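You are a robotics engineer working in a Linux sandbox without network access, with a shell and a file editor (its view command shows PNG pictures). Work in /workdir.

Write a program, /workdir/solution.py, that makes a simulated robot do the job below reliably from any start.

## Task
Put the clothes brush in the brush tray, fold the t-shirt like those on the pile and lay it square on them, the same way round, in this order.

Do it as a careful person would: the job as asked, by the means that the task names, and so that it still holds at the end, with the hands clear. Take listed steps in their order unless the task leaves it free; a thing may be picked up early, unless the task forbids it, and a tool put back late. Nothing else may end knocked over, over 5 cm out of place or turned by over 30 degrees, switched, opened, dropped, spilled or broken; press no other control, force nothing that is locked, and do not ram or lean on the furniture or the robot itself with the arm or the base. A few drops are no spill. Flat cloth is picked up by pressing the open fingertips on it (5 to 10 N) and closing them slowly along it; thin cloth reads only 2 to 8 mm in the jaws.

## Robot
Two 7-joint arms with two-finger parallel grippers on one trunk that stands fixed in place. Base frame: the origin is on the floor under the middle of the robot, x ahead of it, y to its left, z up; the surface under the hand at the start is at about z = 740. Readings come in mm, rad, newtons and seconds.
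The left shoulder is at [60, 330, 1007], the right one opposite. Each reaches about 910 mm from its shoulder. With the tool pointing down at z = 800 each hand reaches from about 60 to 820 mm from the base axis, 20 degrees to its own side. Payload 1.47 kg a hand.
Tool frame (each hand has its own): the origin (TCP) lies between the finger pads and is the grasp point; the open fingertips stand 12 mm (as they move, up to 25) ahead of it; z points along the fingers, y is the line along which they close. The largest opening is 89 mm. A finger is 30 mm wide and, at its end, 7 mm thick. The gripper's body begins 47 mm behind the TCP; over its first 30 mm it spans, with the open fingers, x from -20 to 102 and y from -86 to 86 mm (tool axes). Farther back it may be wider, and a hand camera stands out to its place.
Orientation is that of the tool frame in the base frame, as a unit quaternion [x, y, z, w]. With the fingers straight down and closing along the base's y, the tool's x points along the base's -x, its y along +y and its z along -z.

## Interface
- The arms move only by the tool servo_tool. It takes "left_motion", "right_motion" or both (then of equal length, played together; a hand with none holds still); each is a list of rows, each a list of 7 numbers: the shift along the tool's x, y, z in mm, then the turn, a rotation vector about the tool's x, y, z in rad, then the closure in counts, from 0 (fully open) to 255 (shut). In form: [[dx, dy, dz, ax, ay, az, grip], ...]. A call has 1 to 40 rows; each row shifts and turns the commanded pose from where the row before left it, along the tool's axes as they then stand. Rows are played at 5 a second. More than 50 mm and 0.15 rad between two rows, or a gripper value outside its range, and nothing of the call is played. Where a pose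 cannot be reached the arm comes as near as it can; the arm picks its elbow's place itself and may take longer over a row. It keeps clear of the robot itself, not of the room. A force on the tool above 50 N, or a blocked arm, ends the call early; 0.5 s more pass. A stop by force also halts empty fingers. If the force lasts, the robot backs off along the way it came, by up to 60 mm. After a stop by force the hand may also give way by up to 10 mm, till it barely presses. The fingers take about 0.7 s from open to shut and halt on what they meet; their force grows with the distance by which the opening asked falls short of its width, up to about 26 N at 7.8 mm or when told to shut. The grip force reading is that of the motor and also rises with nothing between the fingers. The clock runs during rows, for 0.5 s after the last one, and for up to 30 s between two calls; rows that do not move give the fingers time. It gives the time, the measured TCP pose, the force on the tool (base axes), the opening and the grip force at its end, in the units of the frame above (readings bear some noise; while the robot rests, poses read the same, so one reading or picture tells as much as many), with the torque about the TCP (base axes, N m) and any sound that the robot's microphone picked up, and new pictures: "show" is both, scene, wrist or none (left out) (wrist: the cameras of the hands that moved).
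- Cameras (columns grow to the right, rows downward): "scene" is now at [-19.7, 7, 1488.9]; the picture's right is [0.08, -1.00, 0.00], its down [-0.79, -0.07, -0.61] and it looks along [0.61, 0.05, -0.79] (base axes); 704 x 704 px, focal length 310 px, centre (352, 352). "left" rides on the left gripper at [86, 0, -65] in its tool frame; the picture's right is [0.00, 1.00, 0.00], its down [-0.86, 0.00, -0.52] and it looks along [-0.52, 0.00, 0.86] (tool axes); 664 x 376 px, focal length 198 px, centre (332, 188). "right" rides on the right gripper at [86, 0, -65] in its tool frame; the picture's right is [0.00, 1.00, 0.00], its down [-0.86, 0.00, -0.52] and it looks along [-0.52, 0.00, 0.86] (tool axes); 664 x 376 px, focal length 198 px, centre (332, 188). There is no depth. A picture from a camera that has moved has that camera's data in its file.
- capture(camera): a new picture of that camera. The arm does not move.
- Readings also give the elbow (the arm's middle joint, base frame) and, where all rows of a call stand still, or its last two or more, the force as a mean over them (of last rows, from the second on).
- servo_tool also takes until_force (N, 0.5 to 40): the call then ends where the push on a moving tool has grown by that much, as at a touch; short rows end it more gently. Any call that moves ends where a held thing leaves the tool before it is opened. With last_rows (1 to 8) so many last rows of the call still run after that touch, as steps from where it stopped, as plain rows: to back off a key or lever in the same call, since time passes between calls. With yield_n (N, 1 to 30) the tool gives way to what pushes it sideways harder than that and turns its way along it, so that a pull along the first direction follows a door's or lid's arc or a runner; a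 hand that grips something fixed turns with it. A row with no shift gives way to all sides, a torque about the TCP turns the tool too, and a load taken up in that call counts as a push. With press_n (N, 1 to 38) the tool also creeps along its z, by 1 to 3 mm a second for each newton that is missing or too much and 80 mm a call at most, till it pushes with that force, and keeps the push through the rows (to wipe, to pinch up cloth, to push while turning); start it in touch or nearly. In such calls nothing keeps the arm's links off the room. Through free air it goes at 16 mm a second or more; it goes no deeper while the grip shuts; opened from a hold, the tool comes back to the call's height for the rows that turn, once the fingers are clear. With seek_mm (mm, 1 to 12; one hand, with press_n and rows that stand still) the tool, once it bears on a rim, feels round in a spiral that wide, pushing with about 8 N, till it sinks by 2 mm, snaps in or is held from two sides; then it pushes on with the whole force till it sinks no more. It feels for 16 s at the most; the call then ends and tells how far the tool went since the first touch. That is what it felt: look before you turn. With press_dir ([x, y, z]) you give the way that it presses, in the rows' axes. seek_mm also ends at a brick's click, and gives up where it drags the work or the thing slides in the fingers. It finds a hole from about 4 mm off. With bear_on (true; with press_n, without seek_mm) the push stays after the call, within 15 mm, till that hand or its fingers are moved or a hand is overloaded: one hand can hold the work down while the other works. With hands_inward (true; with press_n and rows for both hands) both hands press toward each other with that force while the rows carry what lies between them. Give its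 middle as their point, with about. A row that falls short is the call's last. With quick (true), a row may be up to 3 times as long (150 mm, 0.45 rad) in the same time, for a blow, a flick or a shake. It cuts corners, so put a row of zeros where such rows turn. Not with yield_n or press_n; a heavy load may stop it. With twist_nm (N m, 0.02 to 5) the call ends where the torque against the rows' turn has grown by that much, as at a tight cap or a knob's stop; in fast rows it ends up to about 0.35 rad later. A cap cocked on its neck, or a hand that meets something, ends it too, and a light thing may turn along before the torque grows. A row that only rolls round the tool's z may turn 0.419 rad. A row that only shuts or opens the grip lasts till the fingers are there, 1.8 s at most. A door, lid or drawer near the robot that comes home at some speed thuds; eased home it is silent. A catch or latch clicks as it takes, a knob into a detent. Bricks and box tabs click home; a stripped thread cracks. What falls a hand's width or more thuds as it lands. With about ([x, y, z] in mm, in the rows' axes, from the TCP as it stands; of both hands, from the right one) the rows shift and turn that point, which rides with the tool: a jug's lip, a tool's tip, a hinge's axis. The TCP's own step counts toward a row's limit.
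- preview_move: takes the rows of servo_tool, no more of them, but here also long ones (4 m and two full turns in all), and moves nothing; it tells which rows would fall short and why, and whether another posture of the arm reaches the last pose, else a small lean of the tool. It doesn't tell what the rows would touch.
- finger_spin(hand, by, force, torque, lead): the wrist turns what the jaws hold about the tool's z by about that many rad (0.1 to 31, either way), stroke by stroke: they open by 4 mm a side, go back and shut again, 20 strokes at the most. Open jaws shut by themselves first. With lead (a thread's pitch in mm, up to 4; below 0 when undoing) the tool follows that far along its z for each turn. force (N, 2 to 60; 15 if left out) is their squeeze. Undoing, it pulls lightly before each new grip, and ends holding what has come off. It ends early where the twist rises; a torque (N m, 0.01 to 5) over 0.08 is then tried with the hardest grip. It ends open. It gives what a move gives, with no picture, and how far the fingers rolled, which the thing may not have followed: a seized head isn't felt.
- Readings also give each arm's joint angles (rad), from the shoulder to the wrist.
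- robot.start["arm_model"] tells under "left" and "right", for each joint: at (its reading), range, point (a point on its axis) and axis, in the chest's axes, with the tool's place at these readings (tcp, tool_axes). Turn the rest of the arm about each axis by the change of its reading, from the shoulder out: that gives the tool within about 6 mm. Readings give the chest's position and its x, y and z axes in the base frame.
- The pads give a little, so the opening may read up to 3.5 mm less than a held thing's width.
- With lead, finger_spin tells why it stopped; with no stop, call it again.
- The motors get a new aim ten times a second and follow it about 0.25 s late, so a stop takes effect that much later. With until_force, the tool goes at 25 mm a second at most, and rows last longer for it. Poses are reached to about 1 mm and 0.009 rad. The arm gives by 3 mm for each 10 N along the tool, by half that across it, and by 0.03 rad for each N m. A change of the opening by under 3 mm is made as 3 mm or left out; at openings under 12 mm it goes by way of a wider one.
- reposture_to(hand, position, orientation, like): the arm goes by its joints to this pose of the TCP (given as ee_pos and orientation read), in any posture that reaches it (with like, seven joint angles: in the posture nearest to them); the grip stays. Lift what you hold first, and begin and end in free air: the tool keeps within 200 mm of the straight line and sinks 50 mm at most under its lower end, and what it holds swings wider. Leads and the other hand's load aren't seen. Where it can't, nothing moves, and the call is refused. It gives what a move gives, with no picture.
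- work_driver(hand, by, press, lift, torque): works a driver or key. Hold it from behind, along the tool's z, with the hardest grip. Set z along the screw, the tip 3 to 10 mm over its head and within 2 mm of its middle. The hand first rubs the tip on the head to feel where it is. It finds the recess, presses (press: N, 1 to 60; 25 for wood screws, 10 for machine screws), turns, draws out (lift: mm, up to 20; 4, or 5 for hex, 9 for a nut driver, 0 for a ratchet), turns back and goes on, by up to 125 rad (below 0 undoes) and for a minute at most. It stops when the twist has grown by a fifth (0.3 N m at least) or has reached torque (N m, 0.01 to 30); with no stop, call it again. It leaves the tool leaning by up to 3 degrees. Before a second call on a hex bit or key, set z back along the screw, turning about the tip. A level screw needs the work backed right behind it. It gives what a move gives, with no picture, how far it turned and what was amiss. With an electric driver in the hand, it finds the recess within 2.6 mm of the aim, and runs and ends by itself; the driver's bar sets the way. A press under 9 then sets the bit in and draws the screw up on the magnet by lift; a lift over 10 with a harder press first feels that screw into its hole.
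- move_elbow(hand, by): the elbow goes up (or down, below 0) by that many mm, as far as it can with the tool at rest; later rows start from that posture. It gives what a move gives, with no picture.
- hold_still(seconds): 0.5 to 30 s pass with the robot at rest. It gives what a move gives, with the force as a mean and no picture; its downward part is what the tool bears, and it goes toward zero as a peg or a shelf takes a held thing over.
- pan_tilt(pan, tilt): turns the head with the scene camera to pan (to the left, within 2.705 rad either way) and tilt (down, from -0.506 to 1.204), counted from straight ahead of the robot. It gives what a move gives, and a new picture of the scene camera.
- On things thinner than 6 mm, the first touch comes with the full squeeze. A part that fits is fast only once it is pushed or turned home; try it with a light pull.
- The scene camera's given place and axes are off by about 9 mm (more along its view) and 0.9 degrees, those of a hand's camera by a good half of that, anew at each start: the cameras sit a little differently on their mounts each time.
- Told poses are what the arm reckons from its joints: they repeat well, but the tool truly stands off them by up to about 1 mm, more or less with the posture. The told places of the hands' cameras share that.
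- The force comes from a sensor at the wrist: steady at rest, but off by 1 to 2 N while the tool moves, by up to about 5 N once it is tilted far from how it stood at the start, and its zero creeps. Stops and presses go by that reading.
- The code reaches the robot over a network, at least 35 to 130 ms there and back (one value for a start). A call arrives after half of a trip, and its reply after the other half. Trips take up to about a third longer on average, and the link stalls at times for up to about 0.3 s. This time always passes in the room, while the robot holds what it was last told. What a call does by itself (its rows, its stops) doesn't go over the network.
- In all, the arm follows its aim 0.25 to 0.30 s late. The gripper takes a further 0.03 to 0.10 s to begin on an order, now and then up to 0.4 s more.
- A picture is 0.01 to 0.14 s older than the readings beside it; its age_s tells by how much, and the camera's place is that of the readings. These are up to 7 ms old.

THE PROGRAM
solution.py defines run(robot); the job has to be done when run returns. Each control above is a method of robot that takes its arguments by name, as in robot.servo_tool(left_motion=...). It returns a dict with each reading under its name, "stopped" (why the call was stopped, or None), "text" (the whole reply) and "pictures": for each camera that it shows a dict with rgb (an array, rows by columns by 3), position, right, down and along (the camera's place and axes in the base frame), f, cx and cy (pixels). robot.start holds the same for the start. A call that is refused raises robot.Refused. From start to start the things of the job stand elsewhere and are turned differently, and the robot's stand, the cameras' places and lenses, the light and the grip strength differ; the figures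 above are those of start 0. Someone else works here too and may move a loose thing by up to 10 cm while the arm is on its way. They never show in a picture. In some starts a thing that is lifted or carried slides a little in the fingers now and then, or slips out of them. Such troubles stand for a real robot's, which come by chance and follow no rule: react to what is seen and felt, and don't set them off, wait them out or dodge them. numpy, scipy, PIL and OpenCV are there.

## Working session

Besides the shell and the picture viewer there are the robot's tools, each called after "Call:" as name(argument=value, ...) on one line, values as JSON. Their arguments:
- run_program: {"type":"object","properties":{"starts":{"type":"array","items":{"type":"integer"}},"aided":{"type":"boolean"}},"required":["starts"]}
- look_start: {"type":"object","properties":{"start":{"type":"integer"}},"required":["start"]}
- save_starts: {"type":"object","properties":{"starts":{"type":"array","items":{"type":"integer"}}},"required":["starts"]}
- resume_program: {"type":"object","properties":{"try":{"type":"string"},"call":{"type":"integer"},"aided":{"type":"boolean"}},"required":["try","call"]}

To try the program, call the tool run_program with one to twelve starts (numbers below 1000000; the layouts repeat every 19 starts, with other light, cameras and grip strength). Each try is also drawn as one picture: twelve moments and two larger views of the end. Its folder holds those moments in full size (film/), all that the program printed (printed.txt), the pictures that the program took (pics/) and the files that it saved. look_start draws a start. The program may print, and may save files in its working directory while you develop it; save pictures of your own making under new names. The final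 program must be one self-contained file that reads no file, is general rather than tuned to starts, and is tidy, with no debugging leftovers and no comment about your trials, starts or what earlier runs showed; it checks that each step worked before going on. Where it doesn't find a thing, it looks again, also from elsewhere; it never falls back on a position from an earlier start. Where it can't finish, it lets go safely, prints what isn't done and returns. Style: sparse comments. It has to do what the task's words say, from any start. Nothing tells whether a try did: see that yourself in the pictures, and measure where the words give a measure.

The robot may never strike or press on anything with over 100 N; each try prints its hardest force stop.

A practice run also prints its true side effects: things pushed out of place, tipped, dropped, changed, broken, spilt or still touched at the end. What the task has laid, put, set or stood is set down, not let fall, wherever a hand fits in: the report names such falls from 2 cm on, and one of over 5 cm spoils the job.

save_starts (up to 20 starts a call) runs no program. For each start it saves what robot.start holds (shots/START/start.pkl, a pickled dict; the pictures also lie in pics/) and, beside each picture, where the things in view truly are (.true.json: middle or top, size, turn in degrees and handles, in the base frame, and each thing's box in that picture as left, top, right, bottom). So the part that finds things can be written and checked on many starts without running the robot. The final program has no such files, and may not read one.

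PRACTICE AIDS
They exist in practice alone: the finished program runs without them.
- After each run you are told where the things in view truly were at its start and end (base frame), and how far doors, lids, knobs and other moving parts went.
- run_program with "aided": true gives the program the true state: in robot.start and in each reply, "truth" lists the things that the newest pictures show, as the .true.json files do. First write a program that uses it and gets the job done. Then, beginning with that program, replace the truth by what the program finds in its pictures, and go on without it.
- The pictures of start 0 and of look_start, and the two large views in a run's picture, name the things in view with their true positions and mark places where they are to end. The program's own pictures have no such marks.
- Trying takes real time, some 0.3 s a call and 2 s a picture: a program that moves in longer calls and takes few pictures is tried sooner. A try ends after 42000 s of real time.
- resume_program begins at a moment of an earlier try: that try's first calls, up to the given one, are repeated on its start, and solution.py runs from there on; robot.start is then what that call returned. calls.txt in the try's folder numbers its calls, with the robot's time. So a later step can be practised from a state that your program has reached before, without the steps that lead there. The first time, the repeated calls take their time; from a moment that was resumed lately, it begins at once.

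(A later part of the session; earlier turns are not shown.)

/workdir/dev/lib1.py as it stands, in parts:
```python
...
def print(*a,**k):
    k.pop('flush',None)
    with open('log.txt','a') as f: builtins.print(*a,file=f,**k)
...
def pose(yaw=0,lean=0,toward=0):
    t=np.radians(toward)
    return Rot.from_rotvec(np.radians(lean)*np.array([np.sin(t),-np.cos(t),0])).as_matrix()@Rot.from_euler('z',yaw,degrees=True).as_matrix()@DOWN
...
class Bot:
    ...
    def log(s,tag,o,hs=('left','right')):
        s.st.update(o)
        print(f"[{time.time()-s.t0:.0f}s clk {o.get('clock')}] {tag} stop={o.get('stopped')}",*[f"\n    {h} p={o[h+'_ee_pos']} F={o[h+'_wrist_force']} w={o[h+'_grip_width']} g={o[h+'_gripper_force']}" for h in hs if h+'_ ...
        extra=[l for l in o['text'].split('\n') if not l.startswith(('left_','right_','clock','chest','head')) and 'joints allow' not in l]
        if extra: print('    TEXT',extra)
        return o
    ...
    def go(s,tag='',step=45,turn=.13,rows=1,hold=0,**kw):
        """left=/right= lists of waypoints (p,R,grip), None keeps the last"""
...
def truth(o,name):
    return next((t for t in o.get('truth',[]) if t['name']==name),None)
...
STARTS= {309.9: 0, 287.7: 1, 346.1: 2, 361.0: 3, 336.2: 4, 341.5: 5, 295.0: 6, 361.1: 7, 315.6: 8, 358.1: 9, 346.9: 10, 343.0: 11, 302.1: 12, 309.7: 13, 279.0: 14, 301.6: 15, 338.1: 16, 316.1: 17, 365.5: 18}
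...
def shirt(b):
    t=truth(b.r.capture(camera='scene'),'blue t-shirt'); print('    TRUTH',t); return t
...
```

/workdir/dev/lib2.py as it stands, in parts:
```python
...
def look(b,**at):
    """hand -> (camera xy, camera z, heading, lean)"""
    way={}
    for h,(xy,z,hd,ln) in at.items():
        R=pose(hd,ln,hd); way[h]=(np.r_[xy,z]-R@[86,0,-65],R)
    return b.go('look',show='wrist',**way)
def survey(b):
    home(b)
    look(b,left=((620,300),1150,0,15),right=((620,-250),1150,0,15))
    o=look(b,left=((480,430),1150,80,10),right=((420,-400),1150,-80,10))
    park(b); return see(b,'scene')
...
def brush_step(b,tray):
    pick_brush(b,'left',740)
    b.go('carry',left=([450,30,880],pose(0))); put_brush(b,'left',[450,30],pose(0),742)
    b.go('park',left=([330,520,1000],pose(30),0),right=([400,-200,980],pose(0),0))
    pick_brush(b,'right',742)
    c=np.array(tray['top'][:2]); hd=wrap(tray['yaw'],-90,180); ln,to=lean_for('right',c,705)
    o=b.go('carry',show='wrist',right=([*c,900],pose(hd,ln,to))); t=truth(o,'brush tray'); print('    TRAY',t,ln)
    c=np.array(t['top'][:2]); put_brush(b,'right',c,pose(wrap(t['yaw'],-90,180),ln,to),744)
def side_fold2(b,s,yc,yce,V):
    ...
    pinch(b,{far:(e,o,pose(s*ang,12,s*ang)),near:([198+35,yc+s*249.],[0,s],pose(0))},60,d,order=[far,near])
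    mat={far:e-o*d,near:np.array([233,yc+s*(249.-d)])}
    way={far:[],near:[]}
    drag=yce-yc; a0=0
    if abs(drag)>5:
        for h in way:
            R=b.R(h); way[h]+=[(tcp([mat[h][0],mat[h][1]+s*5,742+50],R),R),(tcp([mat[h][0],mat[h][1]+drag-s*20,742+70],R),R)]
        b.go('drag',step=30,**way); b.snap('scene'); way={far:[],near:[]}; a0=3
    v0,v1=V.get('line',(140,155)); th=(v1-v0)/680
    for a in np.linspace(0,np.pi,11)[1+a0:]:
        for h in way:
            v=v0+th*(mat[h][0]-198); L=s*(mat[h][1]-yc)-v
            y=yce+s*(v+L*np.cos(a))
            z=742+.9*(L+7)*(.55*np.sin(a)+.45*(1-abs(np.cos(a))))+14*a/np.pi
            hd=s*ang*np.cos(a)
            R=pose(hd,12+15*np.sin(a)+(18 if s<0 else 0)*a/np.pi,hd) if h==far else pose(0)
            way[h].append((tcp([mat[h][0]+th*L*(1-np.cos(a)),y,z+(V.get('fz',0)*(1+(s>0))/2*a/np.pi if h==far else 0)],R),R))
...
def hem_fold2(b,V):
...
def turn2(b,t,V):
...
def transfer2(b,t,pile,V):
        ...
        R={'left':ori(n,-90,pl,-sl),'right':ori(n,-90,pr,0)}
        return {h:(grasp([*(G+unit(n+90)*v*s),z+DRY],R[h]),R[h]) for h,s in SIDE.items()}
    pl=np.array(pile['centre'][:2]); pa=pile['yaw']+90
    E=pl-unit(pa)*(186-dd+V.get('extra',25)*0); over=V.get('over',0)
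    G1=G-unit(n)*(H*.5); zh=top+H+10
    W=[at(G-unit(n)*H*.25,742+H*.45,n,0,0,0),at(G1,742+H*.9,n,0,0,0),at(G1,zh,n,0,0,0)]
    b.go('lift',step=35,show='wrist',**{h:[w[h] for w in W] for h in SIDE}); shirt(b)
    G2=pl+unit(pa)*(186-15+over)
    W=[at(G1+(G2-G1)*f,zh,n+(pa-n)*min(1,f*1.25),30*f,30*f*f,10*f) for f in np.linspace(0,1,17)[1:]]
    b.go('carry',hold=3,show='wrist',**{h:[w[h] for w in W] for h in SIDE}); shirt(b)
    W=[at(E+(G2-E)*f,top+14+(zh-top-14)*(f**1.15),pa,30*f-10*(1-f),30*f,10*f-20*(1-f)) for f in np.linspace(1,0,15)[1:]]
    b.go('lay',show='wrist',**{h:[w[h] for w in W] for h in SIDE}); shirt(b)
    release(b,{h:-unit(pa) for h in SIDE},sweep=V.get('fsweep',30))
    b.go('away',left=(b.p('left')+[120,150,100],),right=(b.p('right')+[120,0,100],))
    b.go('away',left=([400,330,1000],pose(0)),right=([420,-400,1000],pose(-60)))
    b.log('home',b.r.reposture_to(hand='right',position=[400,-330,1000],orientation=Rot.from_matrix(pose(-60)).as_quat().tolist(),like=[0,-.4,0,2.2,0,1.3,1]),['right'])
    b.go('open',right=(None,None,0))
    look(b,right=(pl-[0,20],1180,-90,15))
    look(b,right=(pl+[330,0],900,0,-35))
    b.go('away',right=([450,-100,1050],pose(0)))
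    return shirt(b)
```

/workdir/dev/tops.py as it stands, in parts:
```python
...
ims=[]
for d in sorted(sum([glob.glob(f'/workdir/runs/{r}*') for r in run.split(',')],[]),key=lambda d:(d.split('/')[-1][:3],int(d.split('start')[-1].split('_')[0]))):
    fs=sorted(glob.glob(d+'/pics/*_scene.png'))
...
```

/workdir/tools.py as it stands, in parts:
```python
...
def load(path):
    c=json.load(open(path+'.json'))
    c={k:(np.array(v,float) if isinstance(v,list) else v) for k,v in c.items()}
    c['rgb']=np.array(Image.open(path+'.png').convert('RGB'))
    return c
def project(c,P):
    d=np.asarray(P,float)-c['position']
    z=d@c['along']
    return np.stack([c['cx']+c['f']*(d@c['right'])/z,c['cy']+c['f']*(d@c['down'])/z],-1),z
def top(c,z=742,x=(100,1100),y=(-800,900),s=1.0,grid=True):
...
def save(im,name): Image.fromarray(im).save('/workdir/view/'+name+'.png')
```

```bash
cd /workdir; sed -n 1,200p runs/008_start2/log.txt | cut -c1-230 | sed -n '12,75p'; echo ======; grep -B3 TEXT runs/008_start0/log.txt runs/008_start2/log.txt -h | cut -c1-330 | tail -60
```

```text
    left p=[467.6, 358.0, 1071.7] F=[0.1, -0.1, -0.1] w=88.8 g=0.2 
    right p=[408.0, -327.3, 1070.2] F=[0.0, 0.1, -0.2] w=88.8 g=0.2
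[36s clk 15.6] park stop=None 
    left p=[329.5, 520.0, 1000.2] F=[0.0, 0.2, -0.3] w=88.8 g=0.1 
    right p=[329.1, -519.0, 998.8] F=[0.2, 0.3, -0.1] w=88.8 g=0.0
[46s clk 17.4] hover stop=None 
    left p=[437.4, 475.3, 898.8] F=[0.4, -0.4, 0.0] w=88.8 g=0.2
[50s clk 18.5] hover stop=None 
    left p=[437.2, 474.2, 825.0] F=[-0.2, 0.4, -0.1] w=88.8 g=0.0
    BRUSH {'name': 'clothes brush', 'centre': [437.0, 474.0, 756.0], 'size': [140.0, 42.0, 33.0], 'yaw': 0.0, 'tilt': 0, 'foot_top_z': [740.0, 773.0]}
[54s clk 19.8] down stop=None 
    left p=[436.5, 473.4, 774.7] F=[0.2, 0.0, 0.2] w=74.9 g=0.1
[60s clk 21.6] grip stop=None 
    left p=[437.1, 473.9, 775.1] F=[0.2, 0.0, 0.0] w=42.0 g=27.9
[66s clk 22.9] up stop=None 
    left p=[436.5, 474.0, 894.8] F=[-0.2, 0.4, -1.3] w=42.0 g=27.3
    BRUSH {'name': 'clothes brush', 'centre': [436.0, 474.0, 876.0], 'size': [140.0, 42.0, 33.0], 'yaw': 0.0, 'tilt': 0, 'foot_top_z': [860.0, 893.0]}
[80s clk 26.3] carry stop=None 
    left p=[450.3, 30.3, 881.7] F=[0.1, -0.1, -0.9] w=42.0 g=27.7
[88s clk 28.2] over stop=None 
    left p=[449.9, 29.6, 827.0] F=[-0.1, 0.3, -0.7] w=42.0 g=28.0
    BRUSH {'name': 'clothes brush', 'centre': [450.0, 30.0, 808.0], 'size': [140.0, 42.0, 33.0], 'yaw': 0.0, 'tilt': 0, 'foot_top_z': [792.0, 825.0]}
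[109s clk 29.5] down stop=None 
    left p=[449.9, 29.6, 785.8] F=[-0.2, -0.1, -0.8] w=42.0 g=27.7
[201s clk 31.0] touch stop=stopped in row 4 (left hand): the force on the tool changed by as much as was asked; the commanded pose now lies on the row's line, as far along as the tool got 
    left p=[450.0, 29.4, 778.1] F=[0.0, 0.5, 0.9] w=42.0 g=27.5
    TEXT ["stopped in row 4 (left hand): the force on the tool changed by as much as was asked; the commanded pose now lies on the row's line, as far along as the tool got"]
[217s clk 32.2] open stop=None 
    left p=[449.7, 30.2, 778.2] F=[0.1, -0.1, -0.2] w=70.1 g=0.1
[221s clk 33.5] up stop=None 
    left p=[449.9, 30.7, 898.4] F=[-0.5, -0.2, -0.9] w=70.1 g=0.0
    BRUSH {'name': 'clothes brush', 'centre': [450.0, 30.0, 760.0], 'size': [140.0, 42.0, 33.0], 'yaw': 0.0, 'tilt': 0, 'foot_top_z': [743.0, 776.0]} {'name': 'brush tray', 'top': [742.0, -330.0, 744.0], 'size': [188.0, 108.0], 'y
[231s clk 37.4] park stop=None 
    left p=[330.6, 518.3, 1000.9] F=[-0.3, 0.3, -0.4] w=87.6 g=0.1 
    right p=[399.8, -201.2, 980.1] F=[0.1, 0.0, -0.3] w=88.8 g=0.0
[238s clk 39.4] hover stop=None 
    right p=[450.3, 31.1, 899.9] F=[0.3, 0.0, 0.2] w=88.8 g=0.1
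[243s clk 41.3] hover stop=None 
    right p=[449.9, 30.6, 824.1] F=[-0.2, 0.4, 0.0] w=88.8 g=0.0
    BRUSH {'name': 'clothes brush', 'centre': [450.0, 30.0, 760.0], 'size': [140.0, 42.0, 33.0], 'yaw': 0.0, 'tilt': 0, 'foot_top_z': [743.0, 776.0]}
[246s clk 42.6] down stop=None 
    right p=[449.7, 29.5, 777.1] F=[-0.2, -0.2, -0.1] w=74.9 g=0.0
[262s clk 43.8] grip stop=None 
    right p=[449.6, 29.3, 778.2] F=[0.3, 0.0, -0.3] w=42.0 g=27.9
[311s clk 45.2] up stop=stopped in row 3 (right hand): the held thing left the tool; the commanded pose is now the measured one 
    right p=[449.9, 30.2, 897.7] F=[0.2, 0.0, -0.4] w=0.0 g=15.6
    TEXT ['stopped in row 3 (right hand): the held thing left the tool; the commanded pose is now the measured one']
    BRUSH {'name': 'clothes brush', 'centre': [459.0, 44.0, 760.0], 'size': [140.0, 42.0, 33.0], 'yaw': 3.0, 'tilt': 0, 'foot_top_z': [743.0, 777.0]}
[332s clk 48.7] carry stop=None 
    right p=[742.3, -328.8, 902.8] F=[0.4, 0.7, 0.7] w=0.0 g=15.5
    TRAY {'name': 'brush tray', 'top': [742.0, -330.0, 744.0], 'size': [188.0, 108.0], 'yaw': -100.0} 0.0
[337s clk 50.0] over stop=None 
    right p=[741.5, -330.9, 827.0] F=[-0.2, -0.2, -0.1] w=0.0 g=15.0
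    BRUSH {'name': 'clothes brush', 'centre': [459.0, 44.0, 760.0], 'size': [140.0, 42.0, 33.0], 'yaw': 3.0, 'tilt': 0, 'foot_top_z': [743.0, 777.0]}
[340s clk 51.2] down stop=None 
    right p=[742.3, -329.7, 787.6] F=[0.0, 0.2, 0.3] w=0.0 g=14.8
[345s clk 52.9] touch stop=None 
    right p=[742.0, -330.3, 770.5] F=[0.0, 0.3, 0.2] w=0.0 g=15.3
[348s clk 54.4] open stop=None 
    right p=[742.2, -330.3, 770.9] F=[0.2, 0.0, 0.0] w=70.1 g=0.2
[354s clk 56.4] up stop=None 
    right p=[741.8, -330.7, 898.1] F=[0.0, -0.3, -0.2] w=70.1 g=0.0
    BRUSH {'name': 'clothes brush', 'centre': [459.0, 44.0, 760.0], 'size': [140.0, 42.0, 33.0], 'yaw': 3.0, 'tilt': 0, 'foot_top_z': [743.0, 777.0]} {'name': 'brush tray', 'top': [742.0, -330.0, 744.0], 'size': [188.0, 108.0], 'y
[363s clk 60.1] park stop=None 
======
    left p=[449.6, 30.4, 785.3] F=[-0.2, 0.1, -0.3] w=41.9 g=25.5
[172s clk 29.2] touch stop=stopped in row 4 (left hand): the force on the tool changed by as much as was asked; the commanded pose now lies on the row's line, as far along as the tool got 
    left p=[450.8, 29.3, 777.5] F=[0.0, -0.5, 1.8] w=41.9 g=25.6
    TEXT ["stopped in row 4 (left hand): the force on the tool changed by as much as was asked; the commanded pose now lies on the row's line, as far along as the tool got"]
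--
    right p=[703.3, -500.6, 786.9] F=[0.0, 0.0, -0.8] w=41.9 g=25.8
[279s clk 49.9] touch stop=stopped in row 3 (right hand): the force on the tool changed by as much as was asked; the commanded pose now lies on the row's line, as far along as the tool got 
    right p=[702.6, -499.7, 780.9] F=[0.0, 0.0, 0.0] w=41.9 g=25.3
    TEXT ["stopped in row 3 (right hand): the force on the tool changed by as much as was asked; the commanded pose now lies on the row's line, as far along as the tool got"]
--
[463s clk 116.2] carry stop=None 
    left p=[538.5, -243.8, 1205.6] F=[0.7, -0.6, 0.7] w=0.0 g=20.8 
    right p=[549.7, -503.6, 1208.2] F=[-0.3, -0.5, -0.6] w=0.0 g=19.4
    TEXT ['left hand out of reach, approached as far as the arm can: row 15 (row 15: the arm is stretched; short by 23.0 mm and 0.035 rad)']
--
[470s clk 117.5] lay stop=None 
    left p=[533.4, -268.8, 1190.3] F=[0.4, -1.0, -0.1] w=0.0 g=20.9 
    right p=[538.7, -533.7, 1181.0] F=[0.0, -0.1, -0.1] w=0.0 g=18.9
    TEXT ['left hand out of reach, approached as far as the arm can: row 2 (row 2: the arm is stretched; short by 31.0 mm and 0.035 rad)']
--
[476s clk 120.1] release stop=None 
    left p=[477.6, -268.8, 1238.3] F=[1.2, -1.5, -0.2] w=44.8 g=0.1 
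    right p=[482.1, -534.4, 1251.7] F=[-0.3, -0.1, -0.1] w=45.2 g=0.0
    TEXT ['left hand out of reach, approached as far as the arm can: row 9 (row 9: the arm is stretched; short by 23.0 mm and 0.0 rad)']
[480s clk 121.6] away stop=None 
    left p=[500.7, -237.0, 1256.7] F=[0.6, -1.0, 0.4] w=44.8 g=0.1 
    right p=[520.6, -535.1, 1282.7] F=[-0.4, 0.1, -0.1] w=45.2 g=0.1
    TEXT ['left hand out of reach, approached as far as the arm can: row 2 (row 2: the arm is stretched; short by 44.0 mm and 0.0 rad)', 'right hand out of reach, approached as far as the arm can: row 2 (row 2: the arm is stretched; short by 13.0 mm and 0.0 rad)']
--
    right p=[611.6, -420.6, 896.8] F=[0.3, 0.9, -0.1] w=88.7 g=0.0
[519s clk 136.9] away stop=None 
    right p=[602.3, -395.3, 909.8] F=[0.5, 1.4, -0.7] w=88.7 g=0.0
    TEXT ['right hand out of reach, approached as far as the arm can: row 1 (row 1: joint 4 at its end (1 is at the shoulder); short by 12.0 mm and 0.017 rad)']
--
    left p=[449.9, 29.6, 785.8] F=[-0.2, -0.1, -0.8] w=42.0 g=27.7
[201s clk 31.0] touch stop=stopped in row 4 (left hand): the force on the tool changed by as much as was asked; the commanded pose now lies on the row's line, as far along as the tool got 
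    left p=[450.0, 29.4, 778.1] F=[0.0, 0.5, 0.9] w=42.0 g=27.5
    TEXT ["stopped in row 4 (left hand): the force on the tool changed by as much as was asked; the commanded pose now lies on the row's line, as far along as the tool got"]
--
    right p=[449.6, 29.3, 778.2] F=[0.3, 0.0, -0.3] w=42.0 g=27.9
[311s clk 45.2] up stop=stopped in row 3 (right hand): the held thing left the tool; the commanded pose is now the measured one 
    right p=[449.9, 30.2, 897.7] F=[0.2, 0.0, -0.4] w=0.0 g=15.6
    TEXT ['stopped in row 3 (right hand): the held thing left the tool; the commanded pose is now the measured one']
--
[410s clk 78.6] release stop=None 
    left p=[816.7, 143.7, 831.5] F=[0.1, 0.2, 0.3] w=44.9 g=0.0 
    right p=[811.9, -82.0, 831.4] F=[0.0, -0.4, 0.6] w=44.9 g=0.0
    TEXT ['right hand out of reach, approached as far as the arm can: row 4 (row 4: the arm is stretched; short by 4.0 mm and 0.0 rad)']
```

```bash
cd /workdir; python - <<'E'
s=open('dev/lib2.py').read()
s=s.replace("30*f,30*f*f,10*f)","50*f,25*f*f,25*f)").replace("30*f-10*(1-f),30*f,10*f-20*(1-f))","50*f-10*(1-f),25*f,25*f-20*(1-f))")
s=s.replace("18*f**2","24*f**2").replace("(140,155)","(140,157)")
s=s.replace("""    look(b,right=(pl+[330,0],900,0,-35))
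    b.go('away',right=([450,-100,1050],pose(0)))
""","""    b.go('away',right=([500,-450,1100],pose(-30)))
    look(b,left=((390,pl[1]+380),960,90,-25))
    b.go('away',left=([400,330,1000],pose(0)),right=([450,-100,1050],pose(0)))
""")
s=s.replace("t['top'][:2]","t.get('top',t.get('centre'))[:2]").replace("tray['top'][:2]","tray.get('top',tray.get('centre'))[:2]")
open('dev/lib2.py','w').write(s)
E
cat > dev/e7.py <<'E'
P={'a':dict(fd=30,fw=55),'b':dict(fd=45,fw=70),'c':dict(fd=60,fw=85,fsweep=50),'d':dict(fd=57,fw=45,fix=0),'e':dict(fd=77,fw=65,fix=0,fsweep=45),'f':dict(fd=45,fw=55,fix=-1)}
VAR={0:dict(P['a'],hem='drag',sweep=35),4:dict(P['b'],hem='drag',sweep=55),3:dict(P['c'],hem='drag',spread=4,fz=8),
     7:dict(P['d'],hem='drag',spread=4,sweep=55,fz=8),2:dict(P['e'],hem='drag',H=290,fz=-4),1:dict(P['f'],hem='drag',H=290,spread=4,sweep=55,fz=-4),
     14:dict(P['a'],hem='flat',sweep=35),18:dict(P['b'],hem='flat',sweep=55,spread=4),5:dict(P['c'],hem='flat',round=.2,hs=.8,fz=8),
     6:dict(P['d'],hem='flat',round=.2,hs=.8,spread=4,sweep=55,fz=8),9:dict(P['e'],hem='flat',round=.7,hs=.95,fz=-4),12:dict(P['f'],hem='flat',round=.7,hs=.75,sweep=55,fz=-4)}
def run(robot):
    S=STARTS[round(robot.start['pictures']['scene']['f'],1)]; V=dict(VAR[S],theta=150); print(S,V,time.time())
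    b=Bot(robot); o=survey(b); yc=truth(o,'blue t-shirt')['centre'][1]
    pile=max((t for t in robot.start['truth'] if t['name'].startswith('folded')),key=lambda t:t['centre'][2])
    yce=max(20,yc-170)
    side_fold2(b,-1,yc,yce,V)
    y2=shirt(b)['own_corners'][1][1]-249
    side_fold2(b,1,y2,y2,V)
    t=hem_fold2(b,V)
    t=turn2(b,t,V)
    transfer2(b,t,pile,V)
E
cat dev/lib1.py dev/lib2.py dev/e7.py > solution.py; python -c "import ast;ast.parse(open('solution.py').read())"; grep -n "^DRY" solution.py
```

```text
119:DRY=0
```

Call:
run_program(starts=[0,4,3,14,7,2,1,18,5,6,9,12], aided=true)

```text
start 0: the program ran to its end; ended at 163 s after 69 calls; force stops 0; side effects: none; picture: runs/009_start0/film.png
truly, at the start (base frame, mm): clothes brush middle [340.0, 405.0, 756.0], turned -20.0 degrees; brush tray top [703.0, -500.0, 744.0], turned -79.0 degrees; blue t-shirt middle [565.0, 70.0, 742.0], its own corners (two of the hem, then the upper outer ends) [[198.0, -179.0, 742.0], [198.0, 319.0, 742.0], [748.0, 432.0, 741.0], [747.0, -292.0, 741.0]], the middle of its top edge [878.0, 70.0, 742.0], 100% lying open; folded blue t-shirt middle [391.0, -422.0, 769.0], turned -89.0 degrees; folded blue t-shirt middle [397.0, -418.0, 749.0], turned -91.0 degrees
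truly, at the end (base frame, mm): clothes brush middle [340.0, 405.0, 756.0], turned -20.0 degrees; brush tray top [703.0, -500.0, 744.0], turned -79.0 degrees; blue t-shirt middle [350.0, -429.0, 793.0], its own corners (two of the hem, then the upper outer ends) [[477.0, -334.0, 788.0], [464.0, -535.0, 789.0], [438.0, -436.0, 785.0], [444.0, -419.0, 784.0]], the middle of its top edge [543.0, -434.0, 781.0], 31% lying open; folded blue t-shirt middle [364.0, -425.0, 769.0], turned -90.0 degrees; folded blue t-shirt middle [370.0, -421.0, 749.0], turned -92.0 degrees

start 4: the program ran to its end; ended at 158 s after 69 calls; force stops 0; side effects: none; picture: runs/009_start4/film.png
truly, at the start (base frame, mm): clothes brush middle [405.0, 485.0, 756.0], turned 151.0 degrees; brush tray top [740.0, -472.0, 744.0], turned -86.0 degrees; blue t-shirt middle [565.0, 70.0, 742.0], its own corners (two of the hem, then the upper outer ends) [[198.0, -179.0, 742.0], [198.0, 319.0, 742.0], [748.0, 432.0, 741.0], [747.0, -292.0, 741.0]], the middle of its top edge [878.0, 70.0, 742.0], 100% lying open; folded blue t-shirt middle [389.0, -421.0, 769.0], turned -90.0 degrees; folded blue t-shirt middle [394.0, -418.0, 749.0], turned -93.0 degrees
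truly, at the end (base frame, mm): clothes brush middle [405.0, 485.0, 756.0], turned 151.0 degrees; brush tray top [740.0, -472.0, 744.0], turned -86.0 degrees; blue t-shirt middle [352.0, -424.0, 793.0], its own corners (two of the hem, then the upper outer ends) [[468.0, -357.0, 785.0], [461.0, -515.0, 793.0], [452.0, -436.0, 784.0], [452.0, -424.0, 805.0]], the middle of its top edge [548.0, -438.0, 781.0], 32% lying open; folded blue t-shirt middle [368.0, -426.0, 769.0], turned -92.0 degrees; folded blue t-shirt middle [374.0, -425.0, 749.0], turned -95.0 degrees

start 3: the program ran to its end; ended at 164 s after 69 calls; force stops 0; side effects: none; picture: runs/009_start3/film.png
truly, at the start (base frame, mm): clothes brush middle [351.0, 616.0, 756.0], turned 147.0 degrees; brush tray top [742.0, -282.0, 744.0], turned -53.0 degrees; blue t-shirt middle [565.0, 220.0, 742.0], its own corners (two of the hem, then the upper outer ends) [[198.0, -29.0, 742.0], [198.0, 469.0, 742.0], [748.0, 582.0, 741.0], [747.0, -142.0, 741.0]], the middle of its top edge [878.0, 220.0, 742.0], 100% lying open; folded blue t-shirt middle [391.0, -272.0, 769.0], turned -89.0 degrees; folded blue t-shirt middle [397.0, -268.0, 749.0], turned -91.0 degrees
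truly, at the end (base frame, mm): clothes brush middle [351.0, 616.0, 756.0], turned 147.0 degrees; brush tray top [742.0, -282.0, 744.0], turned -53.0 degrees; blue t-shirt middle [386.0, -278.0, 795.0], its own corners (two of the hem, then the upper outer ends) [[483.0, -221.0, 781.0], [505.0, -343.0, 789.0], [449.0, -242.0, 785.0], [455.0, -322.0, 792.0]], the middle of its top edge [582.0, -275.0, 767.0], 26% lying open; folded blue t-shirt middle [389.0, -273.0, 769.0], turned -87.0 degrees; folded blue t-shirt middle [393.0, -267.0, 749.0], turned -90.0 degrees

start 14: the program ran to its end; ended at 154 s after 66 calls; force stops 0; side effects: none; picture: runs/009_start14/film.png
truly, at the start (base frame, mm): clothes brush middle [353.0, 587.0, 756.0], turned 2.0 degrees; brush tray top [742.0, -323.0, 744.0], turned -114.0 degrees; blue t-shirt middle [565.0, 220.0, 742.0], its own corners (two of the hem, then the upper outer ends) [[198.0, -29.0, 742.0], [198.0, 469.0, 742.0], [748.0, 582.0, 741.0], [747.0, -142.0, 741.0]], the middle of its top edge [878.0, 220.0, 742.0], 100% lying open; folded blue t-shirt middle [388.0, -267.0, 769.0], turned -89.0 degrees; folded blue t-shirt middle [393.0, -264.0, 749.0], turned -92.0 degrees
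truly, at the end (base frame, mm): clothes brush middle [353.0, 587.0, 756.0], turned 2.0 degrees; brush tray top [742.0, -323.0, 744.0], turned -114.0 degrees; blue t-shirt middle [382.0, -351.0, 795.0], its own corners (two of the hem, then the upper outer ends) [[317.0, -115.0, 745.0], [420.0, -338.0, 781.0], [454.0, -352.0, 800.0], [468.0, -402.0, 782.0]], the middle of its top edge [507.0, -392.0, 781.0], 25% lying open; folded blue t-shirt middle [388.0, -267.0, 769.0], turned -90.0 degrees; folded blue t-shirt middle [393.0, -264.0, 749.0], turned -92.0 degrees

start 7: the program ran to its end; ended at 164 s after 69 calls; force stops 0; side effects: none; picture: runs/009_start7/film.png
truly, at the start (base frame, mm): clothes brush middle [429.0, 494.0, 756.0], turned 49.0 degrees; brush tray top [687.0, -448.0, 744.0], turned -90.0 degrees; blue t-shirt middle [565.0, 70.0, 742.0], its own corners (two of the hem, then the upper outer ends) [[198.0, -179.0, 742.0], [198.0, 319.0, 742.0], [748.0, 432.0, 741.0], [747.0, -292.0, 741.0]], the middle of its top edge [878.0, 70.0, 742.0], 100% lying open; folded blue t-shirt middle [391.0, -422.0, 769.0], turned -89.0 degrees; folded blue t-shirt middle [397.0, -418.0, 749.0], turned -91.0 degrees
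truly, at the end (base frame, mm): clothes brush middle [429.0, 494.0, 756.0], turned 49.0 degrees; brush tray top [687.0, -448.0, 744.0], turned -90.0 degrees; blue t-shirt middle [397.0, -427.0, 789.0], its own corners (two of the hem, then the upper outer ends) [[463.0, -267.0, 743.0], [443.0, -524.0, 796.0], [496.0, -475.0, 780.0], [547.0, -350.0, 782.0]], the middle of its top edge [573.0, -475.0, 765.0], 34% lying open; folded blue t-shirt middle [371.0, -431.0, 769.0], turned -92.0 degrees

start 2: the program ran to its end; ended at 166 s after 69 calls; force stops 0; side effects: none; picture: runs/009_start2/film.png
truly, at the start (base frame, mm): clothes brush middle [437.0, 474.0, 756.0], turned 0.0 degrees; brush tray top [742.0, -330.0, 744.0], turned -100.0 degrees; blue t-shirt middle [565.0, 170.0, 742.0], its own corners (two of the hem, then the upper outer ends) [[198.0, -79.0, 742.0], [198.0, 419.0, 742.0], [748.0, 532.0, 741.0], [747.0, -192.0, 741.0]], the middle of its top edge [878.0, 170.0, 742.0], 100% lying open; folded blue t-shirt middle [393.0, -332.0, 769.0], turned -87.0 degrees; folded blue t-shirt middle [397.0, -325.0, 749.0], turned -90.0 degrees
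truly, at the end (base frame, mm): clothes brush middle [437.0, 474.0, 756.0], turned 0.0 degrees; brush tray top [742.0, -331.0, 744.0], turned -99.0 degrees; blue t-shirt middle [350.0, -337.0, 795.0], its own corners (two of the hem, then the upper outer ends) [[460.0, -284.0, 786.0], [463.0, -393.0, 789.0], [420.0, -313.0, 784.0], [443.0, -337.0, 813.0]], the middle of its top edge [535.0, -344.0, 781.0], 27% lying open; folded blue t-shirt middle [393.0, -332.0, 769.0], turned -87.0 degrees; folded blue t-shirt middle [397.0, -325.0, 749.0], turned -90.0 degrees

start 1: the program ran to its end; ended at 157 s after 69 calls; force stops 0; side effects: none; picture: runs/009_start1/film.png
truly, at the start (base frame, mm): clothes brush middle [485.0, 525.0, 756.0], turned 12.0 degrees; brush tray top [700.0, -373.0, 744.0], turned -84.0 degrees; blue t-shirt middle [565.0, 120.0, 742.0], its own corners (two of the hem, then the upper outer ends) [[198.0, -129.0, 742.0], [198.0, 369.0, 742.0], [748.0, 482.0, 741.0], [747.0, -242.0, 741.0]], the middle of its top edge [878.0, 120.0, 742.0], 100% lying open; folded blue t-shirt middle [390.0, -369.0, 769.0], turned -89.0 degrees; folded blue t-shirt middle [396.0, -365.0, 749.0], turned -92.0 degrees; brush tray middle [700.0, -373.0, 752.0], turned -84.0 degrees
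truly, at the end (base frame, mm): clothes brush middle [485.0, 525.0, 756.0], turned 12.0 degrees; brush tray top [701.0, -375.0, 744.0], turned -84.0 degrees; blue t-shirt middle [332.0, -372.0, 791.0], its own corners (two of the hem, then the upper outer ends) [[451.0, -290.0, 790.0], [437.0, -438.0, 783.0], [409.0, -348.0, 795.0], [448.0, -364.0, 798.0]], the middle of its top edge [529.0, -396.0, 781.0], 31% lying open; folded blue t-shirt middle [390.0, -369.0, 769.0], turned -89.0 degrees; folded blue t-shirt middle [396.0, -365.0, 749.0], turned -92.0 degrees

start 18: the program ran to its end; ended at 162 s after 66 calls; force stops 0; side effects: none; picture: runs/009_start18/film.png
truly, at the start (base frame, mm): clothes brush middle [453.0, 628.0, 756.0], turned -3.0 degrees; brush tray top [717.0, -444.0, 744.0], turned -107.0 degrees; blue t-shirt middle [565.0, 120.0, 742.0], its own corners (two of the hem, then the upper outer ends) [[198.0, -129.0, 742.0], [198.0, 369.0, 742.0], [748.0, 482.0, 741.0], [747.0, -242.0, 741.0]], the middle of its top edge [878.0, 120.0, 742.0], 100% lying open; folded blue t-shirt middle [394.0, -387.0, 769.0], turned -88.0 degrees; folded blue t-shirt middle [398.0, -382.0, 749.0], turned -90.0 degrees
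truly, at the end (base frame, mm): clothes brush middle [453.0, 628.0, 756.0], turned -3.0 degrees; brush tray top [717.0, -444.0, 744.0], turned -107.0 degrees; blue t-shirt middle [368.0, -395.0, 793.0], its own corners (two of the hem, then the upper outer ends) [[496.0, -326.0, 782.0], [477.0, -500.0, 782.0], [442.0, -395.0, 784.0], [464.0, -432.0, 790.0]], the middle of its top edge [564.0, -403.0, 775.0], 30% lying open; folded blue t-shirt middle [374.0, -396.0, 769.0], turned -91.0 degrees; folded blue t-shirt middle [379.0, -394.0, 749.0], turned -94.0 degrees

start 5: the program ran to its end; ended at 169 s after 66 calls; force stops 0; side effects: none; picture: runs/009_start5/film.png
truly, at the start (base frame, mm): clothes brush middle [514.0, 483.0, 756.0], turned 21.0 degrees; brush tray top [689.0, -371.0, 744.0], turned -80.0 degrees; blue t-shirt middle [565.0, 170.0, 742.0], its own corners (two of the hem, then the upper outer ends) [[198.0, -79.0, 742.0], [198.0, 419.0, 742.0], [748.0, 532.0, 741.0], [747.0, -192.0, 741.0]], the middle of its top edge [878.0, 170.0, 742.0], 100% lying open; folded blue t-shirt middle [390.0, -340.0, 769.0], turned -89.0 degrees; folded blue t-shirt middle [395.0, -336.0, 749.0], turned -92.0 degrees
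truly, at the end (base frame, mm): clothes brush middle [514.0, 483.0, 756.0], turned 21.0 degrees; brush tray top [689.0, -371.0, 744.0], turned -80.0 degrees; blue t-shirt middle [333.0, -339.0, 793.0], its own corners (two of the hem, then the upper outer ends) [[442.0, -293.0, 789.0], [446.0, -427.0, 795.0], [433.0, -332.0, 791.0], [420.0, -366.0, 810.0]], the middle of its top edge [518.0, -345.0, 781.0], 29% lying open; folded blue t-shirt middle [362.0, -343.0, 769.0], turned -91.0 degrees; folded blue t-shirt middle [368.0, -341.0, 749.0], turned -94.0 degrees

start 6: the program ran to its end; ended at 170 s after 66 calls; force stops 0; side effects: none; picture: runs/009_start6/film.png
truly, at the start (base frame, mm): clothes brush middle [326.0, 409.0, 756.0], turned 1.0 degrees; brush tray top [760.0, -391.0, 744.0], turned -64.0 degrees; blue t-shirt middle [565.0, 120.0, 742.0], its own corners (two of the hem, then the upper outer ends) [[198.0, -129.0, 742.0], [198.0, 369.0, 742.0], [748.0, 482.0, 741.0], [747.0, -242.0, 741.0]], the middle of its top edge [878.0, 120.0, 742.0], 100% lying open; folded blue t-shirt middle [391.0, -375.0, 769.0], turned -89.0 degrees; folded blue t-shirt middle [397.0, -370.0, 749.0], turned -91.0 degrees
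truly, at the end (base frame, mm): clothes brush middle [326.0, 409.0, 756.0], turned 1.0 degrees; brush tray top [760.0, -391.0, 744.0], turned -64.0 degrees; blue t-shirt middle [418.0, -375.0, 790.0], its own corners (two of the hem, then the upper outer ends) [[465.0, -220.0, 744.0], [487.0, -552.0, 761.0], [523.0, -393.0, 797.0], [558.0, -243.0, 749.0]], the middle of its top edge [555.0, -361.0, 784.0], 35% lying open; folded blue t-shirt middle [391.0, -375.0, 769.0], turned -89.0 degrees; folded blue t-shirt middle [397.0, -370.0, 749.0], turned -91.0 degrees

start 9: the program ran to its end; ended at 149 s after 67 calls; force stops 0; side effects: none; picture: runs/009_start9/film.png
truly, at the start (base frame, mm): clothes brush middle [416.0, 485.0, 756.0], turned 19.0 degrees; brush tray top [732.0, -372.0, 744.0], turned -111.0 degrees; blue t-shirt middle [565.0, 170.0, 742.0], its own corners (two of the hem, then the upper outer ends) [[198.0, -79.0, 742.0], [198.0, 419.0, 742.0], [748.0, 532.0, 741.0], [747.0, -192.0, 741.0]], the middle of its top edge [878.0, 170.0, 742.0], 100% lying open; folded blue t-shirt middle [391.0, -322.0, 769.0], turned -89.0 degrees; folded blue t-shirt middle [397.0, -318.0, 749.0], turned -91.0 degrees
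truly, at the end (base frame, mm): clothes brush middle [416.0, 485.0, 756.0], turned 19.0 degrees; brush tray top [732.0, -372.0, 744.0], turned -111.0 degrees; blue t-shirt middle [685.0, -18.0, 751.0], its own corners (two of the hem, then the upper outer ends) [[678.0, -261.0, 742.0], [843.0, -10.0, 755.0], [748.0, -60.0, 758.0], [772.0, 47.0, 748.0]], the middle of its top edge [884.0, -9.0, 742.0], 35% lying open; folded blue t-shirt middle [391.0, -322.0, 769.0], turned -89.0 degrees; folded blue t-shirt middle [397.0, -318.0, 749.0], turned -91.0 degrees

start 12: the program ran to its end; ended at 168 s after 66 calls; force stops 0; side effects: none; picture: runs/009_start12/film.png
truly, at the start (base frame, mm): clothes brush middle [476.0, 476.0, 756.0], turned -1.0 degrees; brush tray top [757.0, -384.0, 744.0], turned -75.0 degrees; blue t-shirt middle [565.0, 170.0, 742.0], its own corners (two of the hem, then the upper outer ends) [[198.0, -79.0, 742.0], [198.0, 419.0, 742.0], [748.0, 532.0, 741.0], [747.0, -192.0, 741.0]], the middle of its top edge [878.0, 170.0, 742.0], 100% lying open; folded blue t-shirt middle [391.0, -322.0, 769.0], turned -89.0 degrees; folded blue t-shirt middle [397.0, -318.0, 749.0], turned -91.0 degrees
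truly, at the end (base frame, mm): clothes brush middle [476.0, 476.0, 756.0], turned -1.0 degrees; brush tray top [757.0, -384.0, 744.0], turned -75.0 degrees; blue t-shirt middle [337.0, -331.0, 792.0], its own corners (two of the hem, then the upper outer ends) [[464.0, -226.0, 783.0], [453.0, -414.0, 790.0], [424.0, -317.0, 792.0], [432.0, -341.0, 786.0]], the middle of its top edge [526.0, -337.0, 781.0], 30% lying open; folded blue t-shirt middle [391.0, -322.0, 769.0], turned -89.0 degrees; folded blue t-shirt middle [397.0, -318.0, 749.0], turned -91.0 degrees
```

```bash
cd /workdir; for s in 0 1 2 3 4 5 6 7 9 12 14 18; do echo "== s$s $(head -1 runs/009_start$s/log.txt | cut -c1-150)"; grep -B3 "TEXT" runs/009_start$s/log.txt | grep -E "^\[|TEXT" | cut -c1-200; done; ls runs/009_start0/pics/*.png | xargs -n1 basename | tr '\n' ' '; ls runs/009_start5/pics/*.png | xargs -n1 basename | tr '\n' ' '
```

```text
== s0 0 {'fd': 30, 'fw': 55, 'hem': 'drag', 'sweep': 35, 'theta': 150} 1798654510.7770076
[4641s clk 140.2] release stop=stopped in row 8 (left hand): the arm was blocked (arm near the other arm); the commanded pose is now the measured one 
    TEXT ['stops so far: 1', 'stopped in row 8 (left hand): the arm was blocked (arm near the other arm); the commanded pose is now the measured one']
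[4698s clk 142.6] away stop=None 
    TEXT ['stops so far: 1']
[4705s clk 146.6] away stop=None 
    TEXT ['stops so far: 1']
[4713s clk 149.8] home stop=None 
    TEXT ['stops so far: 1']
[4716s clk 151.0] open stop=None 
    TEXT ['stops so far: 1']
[4720s clk 152.6] look stop=None 
    TEXT ['stops so far: 1']
[4726s clk 155.1] away stop=None 
    TEXT ['stops so far: 1']
[4737s clk 159.0] look stop=None 
    TEXT ['stops so far: 1']
[4746s clk 163.0] away stop=None 
    TEXT ['stops so far: 1']
== s1 1 {'fd': 45, 'fw': 55, 'fix': -1, 'hem': 'drag', 'H': 290, 'spread': 4, 'sweep': 55, 'fz': -4, 'theta': 150} 1798654512.908605
== s2 2 {'fd': 77, 'fw': 65, 'fix': 0, 'fsweep': 45, 'hem': 'drag', 'H': 290, 'fz': -4, 'theta': 150} 1798654481.8800743
== s3 3 {'fd': 60, 'fw': 85, 'fsweep': 50, 'hem': 'drag', 'spread': 4, 'fz': 8, 'theta': 150} 1798654513.0587246
[4877s clk 139.9] lay stop=None 
    TEXT ['left hand out of reach, approached as far as the arm can: row 11 (row 11: joint 1 at its end (1 is at the shoulder); short by 26.0 mm and 0.07 rad)']
[4982s clk 142.3] release stop=None 
    TEXT ['left hand out of reach, approached as far as the arm can: row 4 (row 4: joint 1 at its end (1 is at the shoulder); short by 19.0 mm and 0.0 rad)']
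== s4 4 {'fd': 45, 'fw': 70, 'hem': 'drag', 'sweep': 55, 'theta': 150} 1798654481.682884
== s5 5 {'fd': 60, 'fw': 85, 'fsweep': 50, 'hem': 'flat', 'round': 0.2, 'hs': 0.8, 'fz': 8, 'theta': 150} 1798654512.8644629
[3160s clk 93.0] release stop=None 
    TEXT ['right hand out of reach, approached as far as the arm can: row 6 (row 6: the arm is stretched; short by 4.0 mm and 0.0 rad)']
== s6 6 {'fd': 57, 'fw': 45, 'fix': 0, 'hem': 'flat', 'round': 0.2, 'hs': 0.8, 'spread': 4, 'sweep': 55, 'fz': 8, 'theta': 150} 1798654509.8226364
[2637s clk 90.2] release stop=None 
    TEXT ['right hand out of reach, approached as far as the arm can: row 8 (row 8: the arm is stretched; short by 24.0 mm and 0.0 rad)']
[4960s clk 149.7] release stop=None 
    TEXT ['left hand out of reach, approached as far as the arm can: row 6 (row 6: the arm would meet the other arm; short by 10.0 mm and 0.0 rad)']
== s7 7 {'fd': 57, 'fw': 45, 'fix': 0, 'hem': 'drag', 'spread': 4, 'sweep': 55, 'fz': 8, 'theta': 150} 1798654481.6864338
== s9 9 {'fd': 77, 'fw': 65, 'fix': 0, 'fsweep': 45, 'hem': 'flat', 'round': 0.7, 'hs': 0.95, 'fz': -4, 'theta': 150} 1798654512.9792247
[3513s clk 103.1] turn stop=None 
    TEXT ['left hand out of reach, approached as far as the arm can: row 1 (row 1: the arm is stretched; short by 44.0 mm and 0.122 rad)']
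[3603s clk 113.0] look stop=None 
    TEXT ['right hand out of reach, approached as far as the arm can: row 15 (row 15: the arm is stretched; short by 29.0 mm and 0.105 rad)']
[3611s clk 115.2] pre stop=None 
    TEXT ['right hand out of reach, approached as far as the arm can: row 7 (row 7: joint 7 at its end (1 is at the shoulder); short by 6.0 mm and 0.035 rad)']
[3614s clk 116.0] over stop=None 
    TEXT ['right hand out of reach, approached as far as the arm can: row 1 (row 1: joint 7 at its end (1 is at the shoulder); short by 17.0 mm and 0.122 rad)']
[3619s clk 117.4] down stop=None 
    TEXT ['right hand out of reach, approached as far as the arm can: row 3 (row 3: joint 7 at its end (1 is at the shoulder); short by 7.0 mm and 0.017 rad)']
[3635s clk 122.0] lift stop=None 
    TEXT ['right hand out of reach, approached as far as the arm can: row 1 (row 1: joint 7 at its end (1 is at the shoulder); short by 14.0 mm and 0.087 rad)']
[3644s clk 123.0] carry stop=None 
    TEXT ['right hand out of reach, approached as far as the arm can: row 1 (row 1: joint 7 at its end (1 is at the shoulder); short by 29.0 mm and 0.122 rad)']
[3661s clk 126.2] lay stop=None 
    TEXT ['left hand out of reach, approached as far as the arm can: row 8 (row 8: the arm would meet the other arm; short by 11.0 mm and 0.087 rad)']
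[3669s clk 128.6] release stop=None 
    TEXT ['left hand out of reach, approached as far as the arm can: row 3 (row 3: the arm would meet the other arm; short by 3.0 mm and 0.0 rad)']
[3675s clk 130.5] away stop=None 
    TEXT ['right hand out of reach, approached as far as the arm can: row 5 (row 5: the arm is stretched; short by 25.0 mm and 0.0 rad)']
== s12 12 {'fd': 45, 'fw': 55, 'fix': -1, 'hem': 'flat', 'round': 0.7, 'hs': 0.75, 'sweep': 55, 'fz': -4, 'theta': 150} 1798654481.6899436
== s14 14 {'fd': 30, 'fw': 55, 'hem': 'flat', 'sweep': 35, 'theta': 150} 1798654481.8661
[2745s clk 86.2] release stop=None 
    TEXT ['right hand out of reach, approached as far as the arm can: row 5 (row 5: the arm is stretched; short by 3.0 mm and 0.0 rad)']
[4924s clk 134.1] lay stop=None 
    TEXT ['left hand out of reach, approached as far as the arm can: row 11 (row 11: joint 1 at its end (1 is at the shoulder); short by 15.0 mm and 0.035 rad)']
[4975s clk 135.2] release stop=None 
    TEXT ['left hand out of reach, approached as far as the arm can: row 2 (row 2: joint 1 at its end (1 is at the shoulder); short by 5.0 mm and 0.0 rad)']
== s18 18 {'fd': 45, 'fw': 70, 'hem': 'flat', 'sweep': 55, 'spread': 4, 'theta': 150} 1798654481.9189546
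[2650s clk 88.5] release stop=None 
    TEXT ['right hand out of reach, approached as far as the arm can: row 8 (row 8: the arm is stretched; short by 12.0 mm and 0.0 rad)']
[4751s clk 141.4] release stop=None 
    TEXT ['left hand out of reach, approached as far as the arm can: row 6 (row 6: the arm would meet the other arm; short by 11.0 mm and 0.0 rad)']
000_left.png 000_right.png 000_scene.png 004_left.png 004_right.png 005_left.png 005_right.png 008_scene.png 017_scene.png 024_scene.png 037_scene.png 038_left.png 038_right.png 045_left.png 046_scene.png 051_scene.png 060_scene.png 061_right.png 067_left.png 068_right.png 069_left.png 069_right.png 071_scene.png 072_left.png 072_right.png 073_scene.png 074_left.png 074_right.png 075_scene.png 082_right.png 085_left.png 087_scene.png 000_left.png 000_right.png 000_scene.png 004_left.png 004_right.png 005_left.png 005_right.png 008_scene.png 017_scene.png 024_scene.png 038_scene.png 039_left.png 039_right.png 049_scene.png 058_scene.png 059_right.png 065_left.png 066_right.png 067_left.png 067_right.png 069_scene.png 070_left.png 070_right.png 071_scene.png 072_left.png 072_right.png 073_scene.png 080_right.png 083_left.png 085_scene.png 
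```

```bash
cd /workdir; cat > dev/stage.py <<'E'
"""stage.py RUN TAG CAM [n]: pictures taken by CAM at/after the n-th log tag, via calls order"""
import sys,glob,os,re,ast
sys.path.insert(0,'/workdir')
from tools import *
def runs(run): return sorted(sum([glob.glob(f'/workdir/runs/{r}*') for r in run.split(',')],[]),key=lambda d:(d.split('/')[-1][:3],int(d.split('start')[-1].split('_')[0])))
def truths(d): return [ast.literal_eval(l.strip()[6:]) for l in open(d+'/log.txt') if "TRUTH {'name'" in l]
def bright(im): return np.clip(im*(130/max(20,np.median(im[...,2])))**.7,0,255).astype('u1')
def grid(ims,cols,name):
    while len(ims)%cols: ims.append(ims[0]*0)
    save(np.vstack([np.hstack(ims[i:i+cols]) for i in range(0,len(ims),cols)]),name)
def label(im,t): cv2.putText(im,t,(35,32),0,.55,(255,80,80),2); return im
E
python - <<'E'
import sys; sys.path.insert(0,'dev')
from stage import *
import json
A=[];B=[]
for d in runs('009'):
    s=d.split('start')[-1]; V=open(d+'/log.txt').readline()
    f=sorted(glob.glob(d+'/pics/*_right.png'))[-1]; c=load(f[:-4]); y=round(c['position'][1]+20,-1)
    A.append(label(top(c,795,(130,640),(int(y-220),int(y+220)),1.0,grid=False),s+' '+re.sub(r"[' ]",'',V[V.index('{')+1:])[:30]))
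    f=sorted(glob.glob(d+'/pics/*_left.png'))[-1]; B.append(label(load(f[:-4])['rgb'][40:260,140:520].repeat(1,0).copy(),s))
grid(A,4,'a'); grid(B,4,'b')
E
```

```text
(no output)
```

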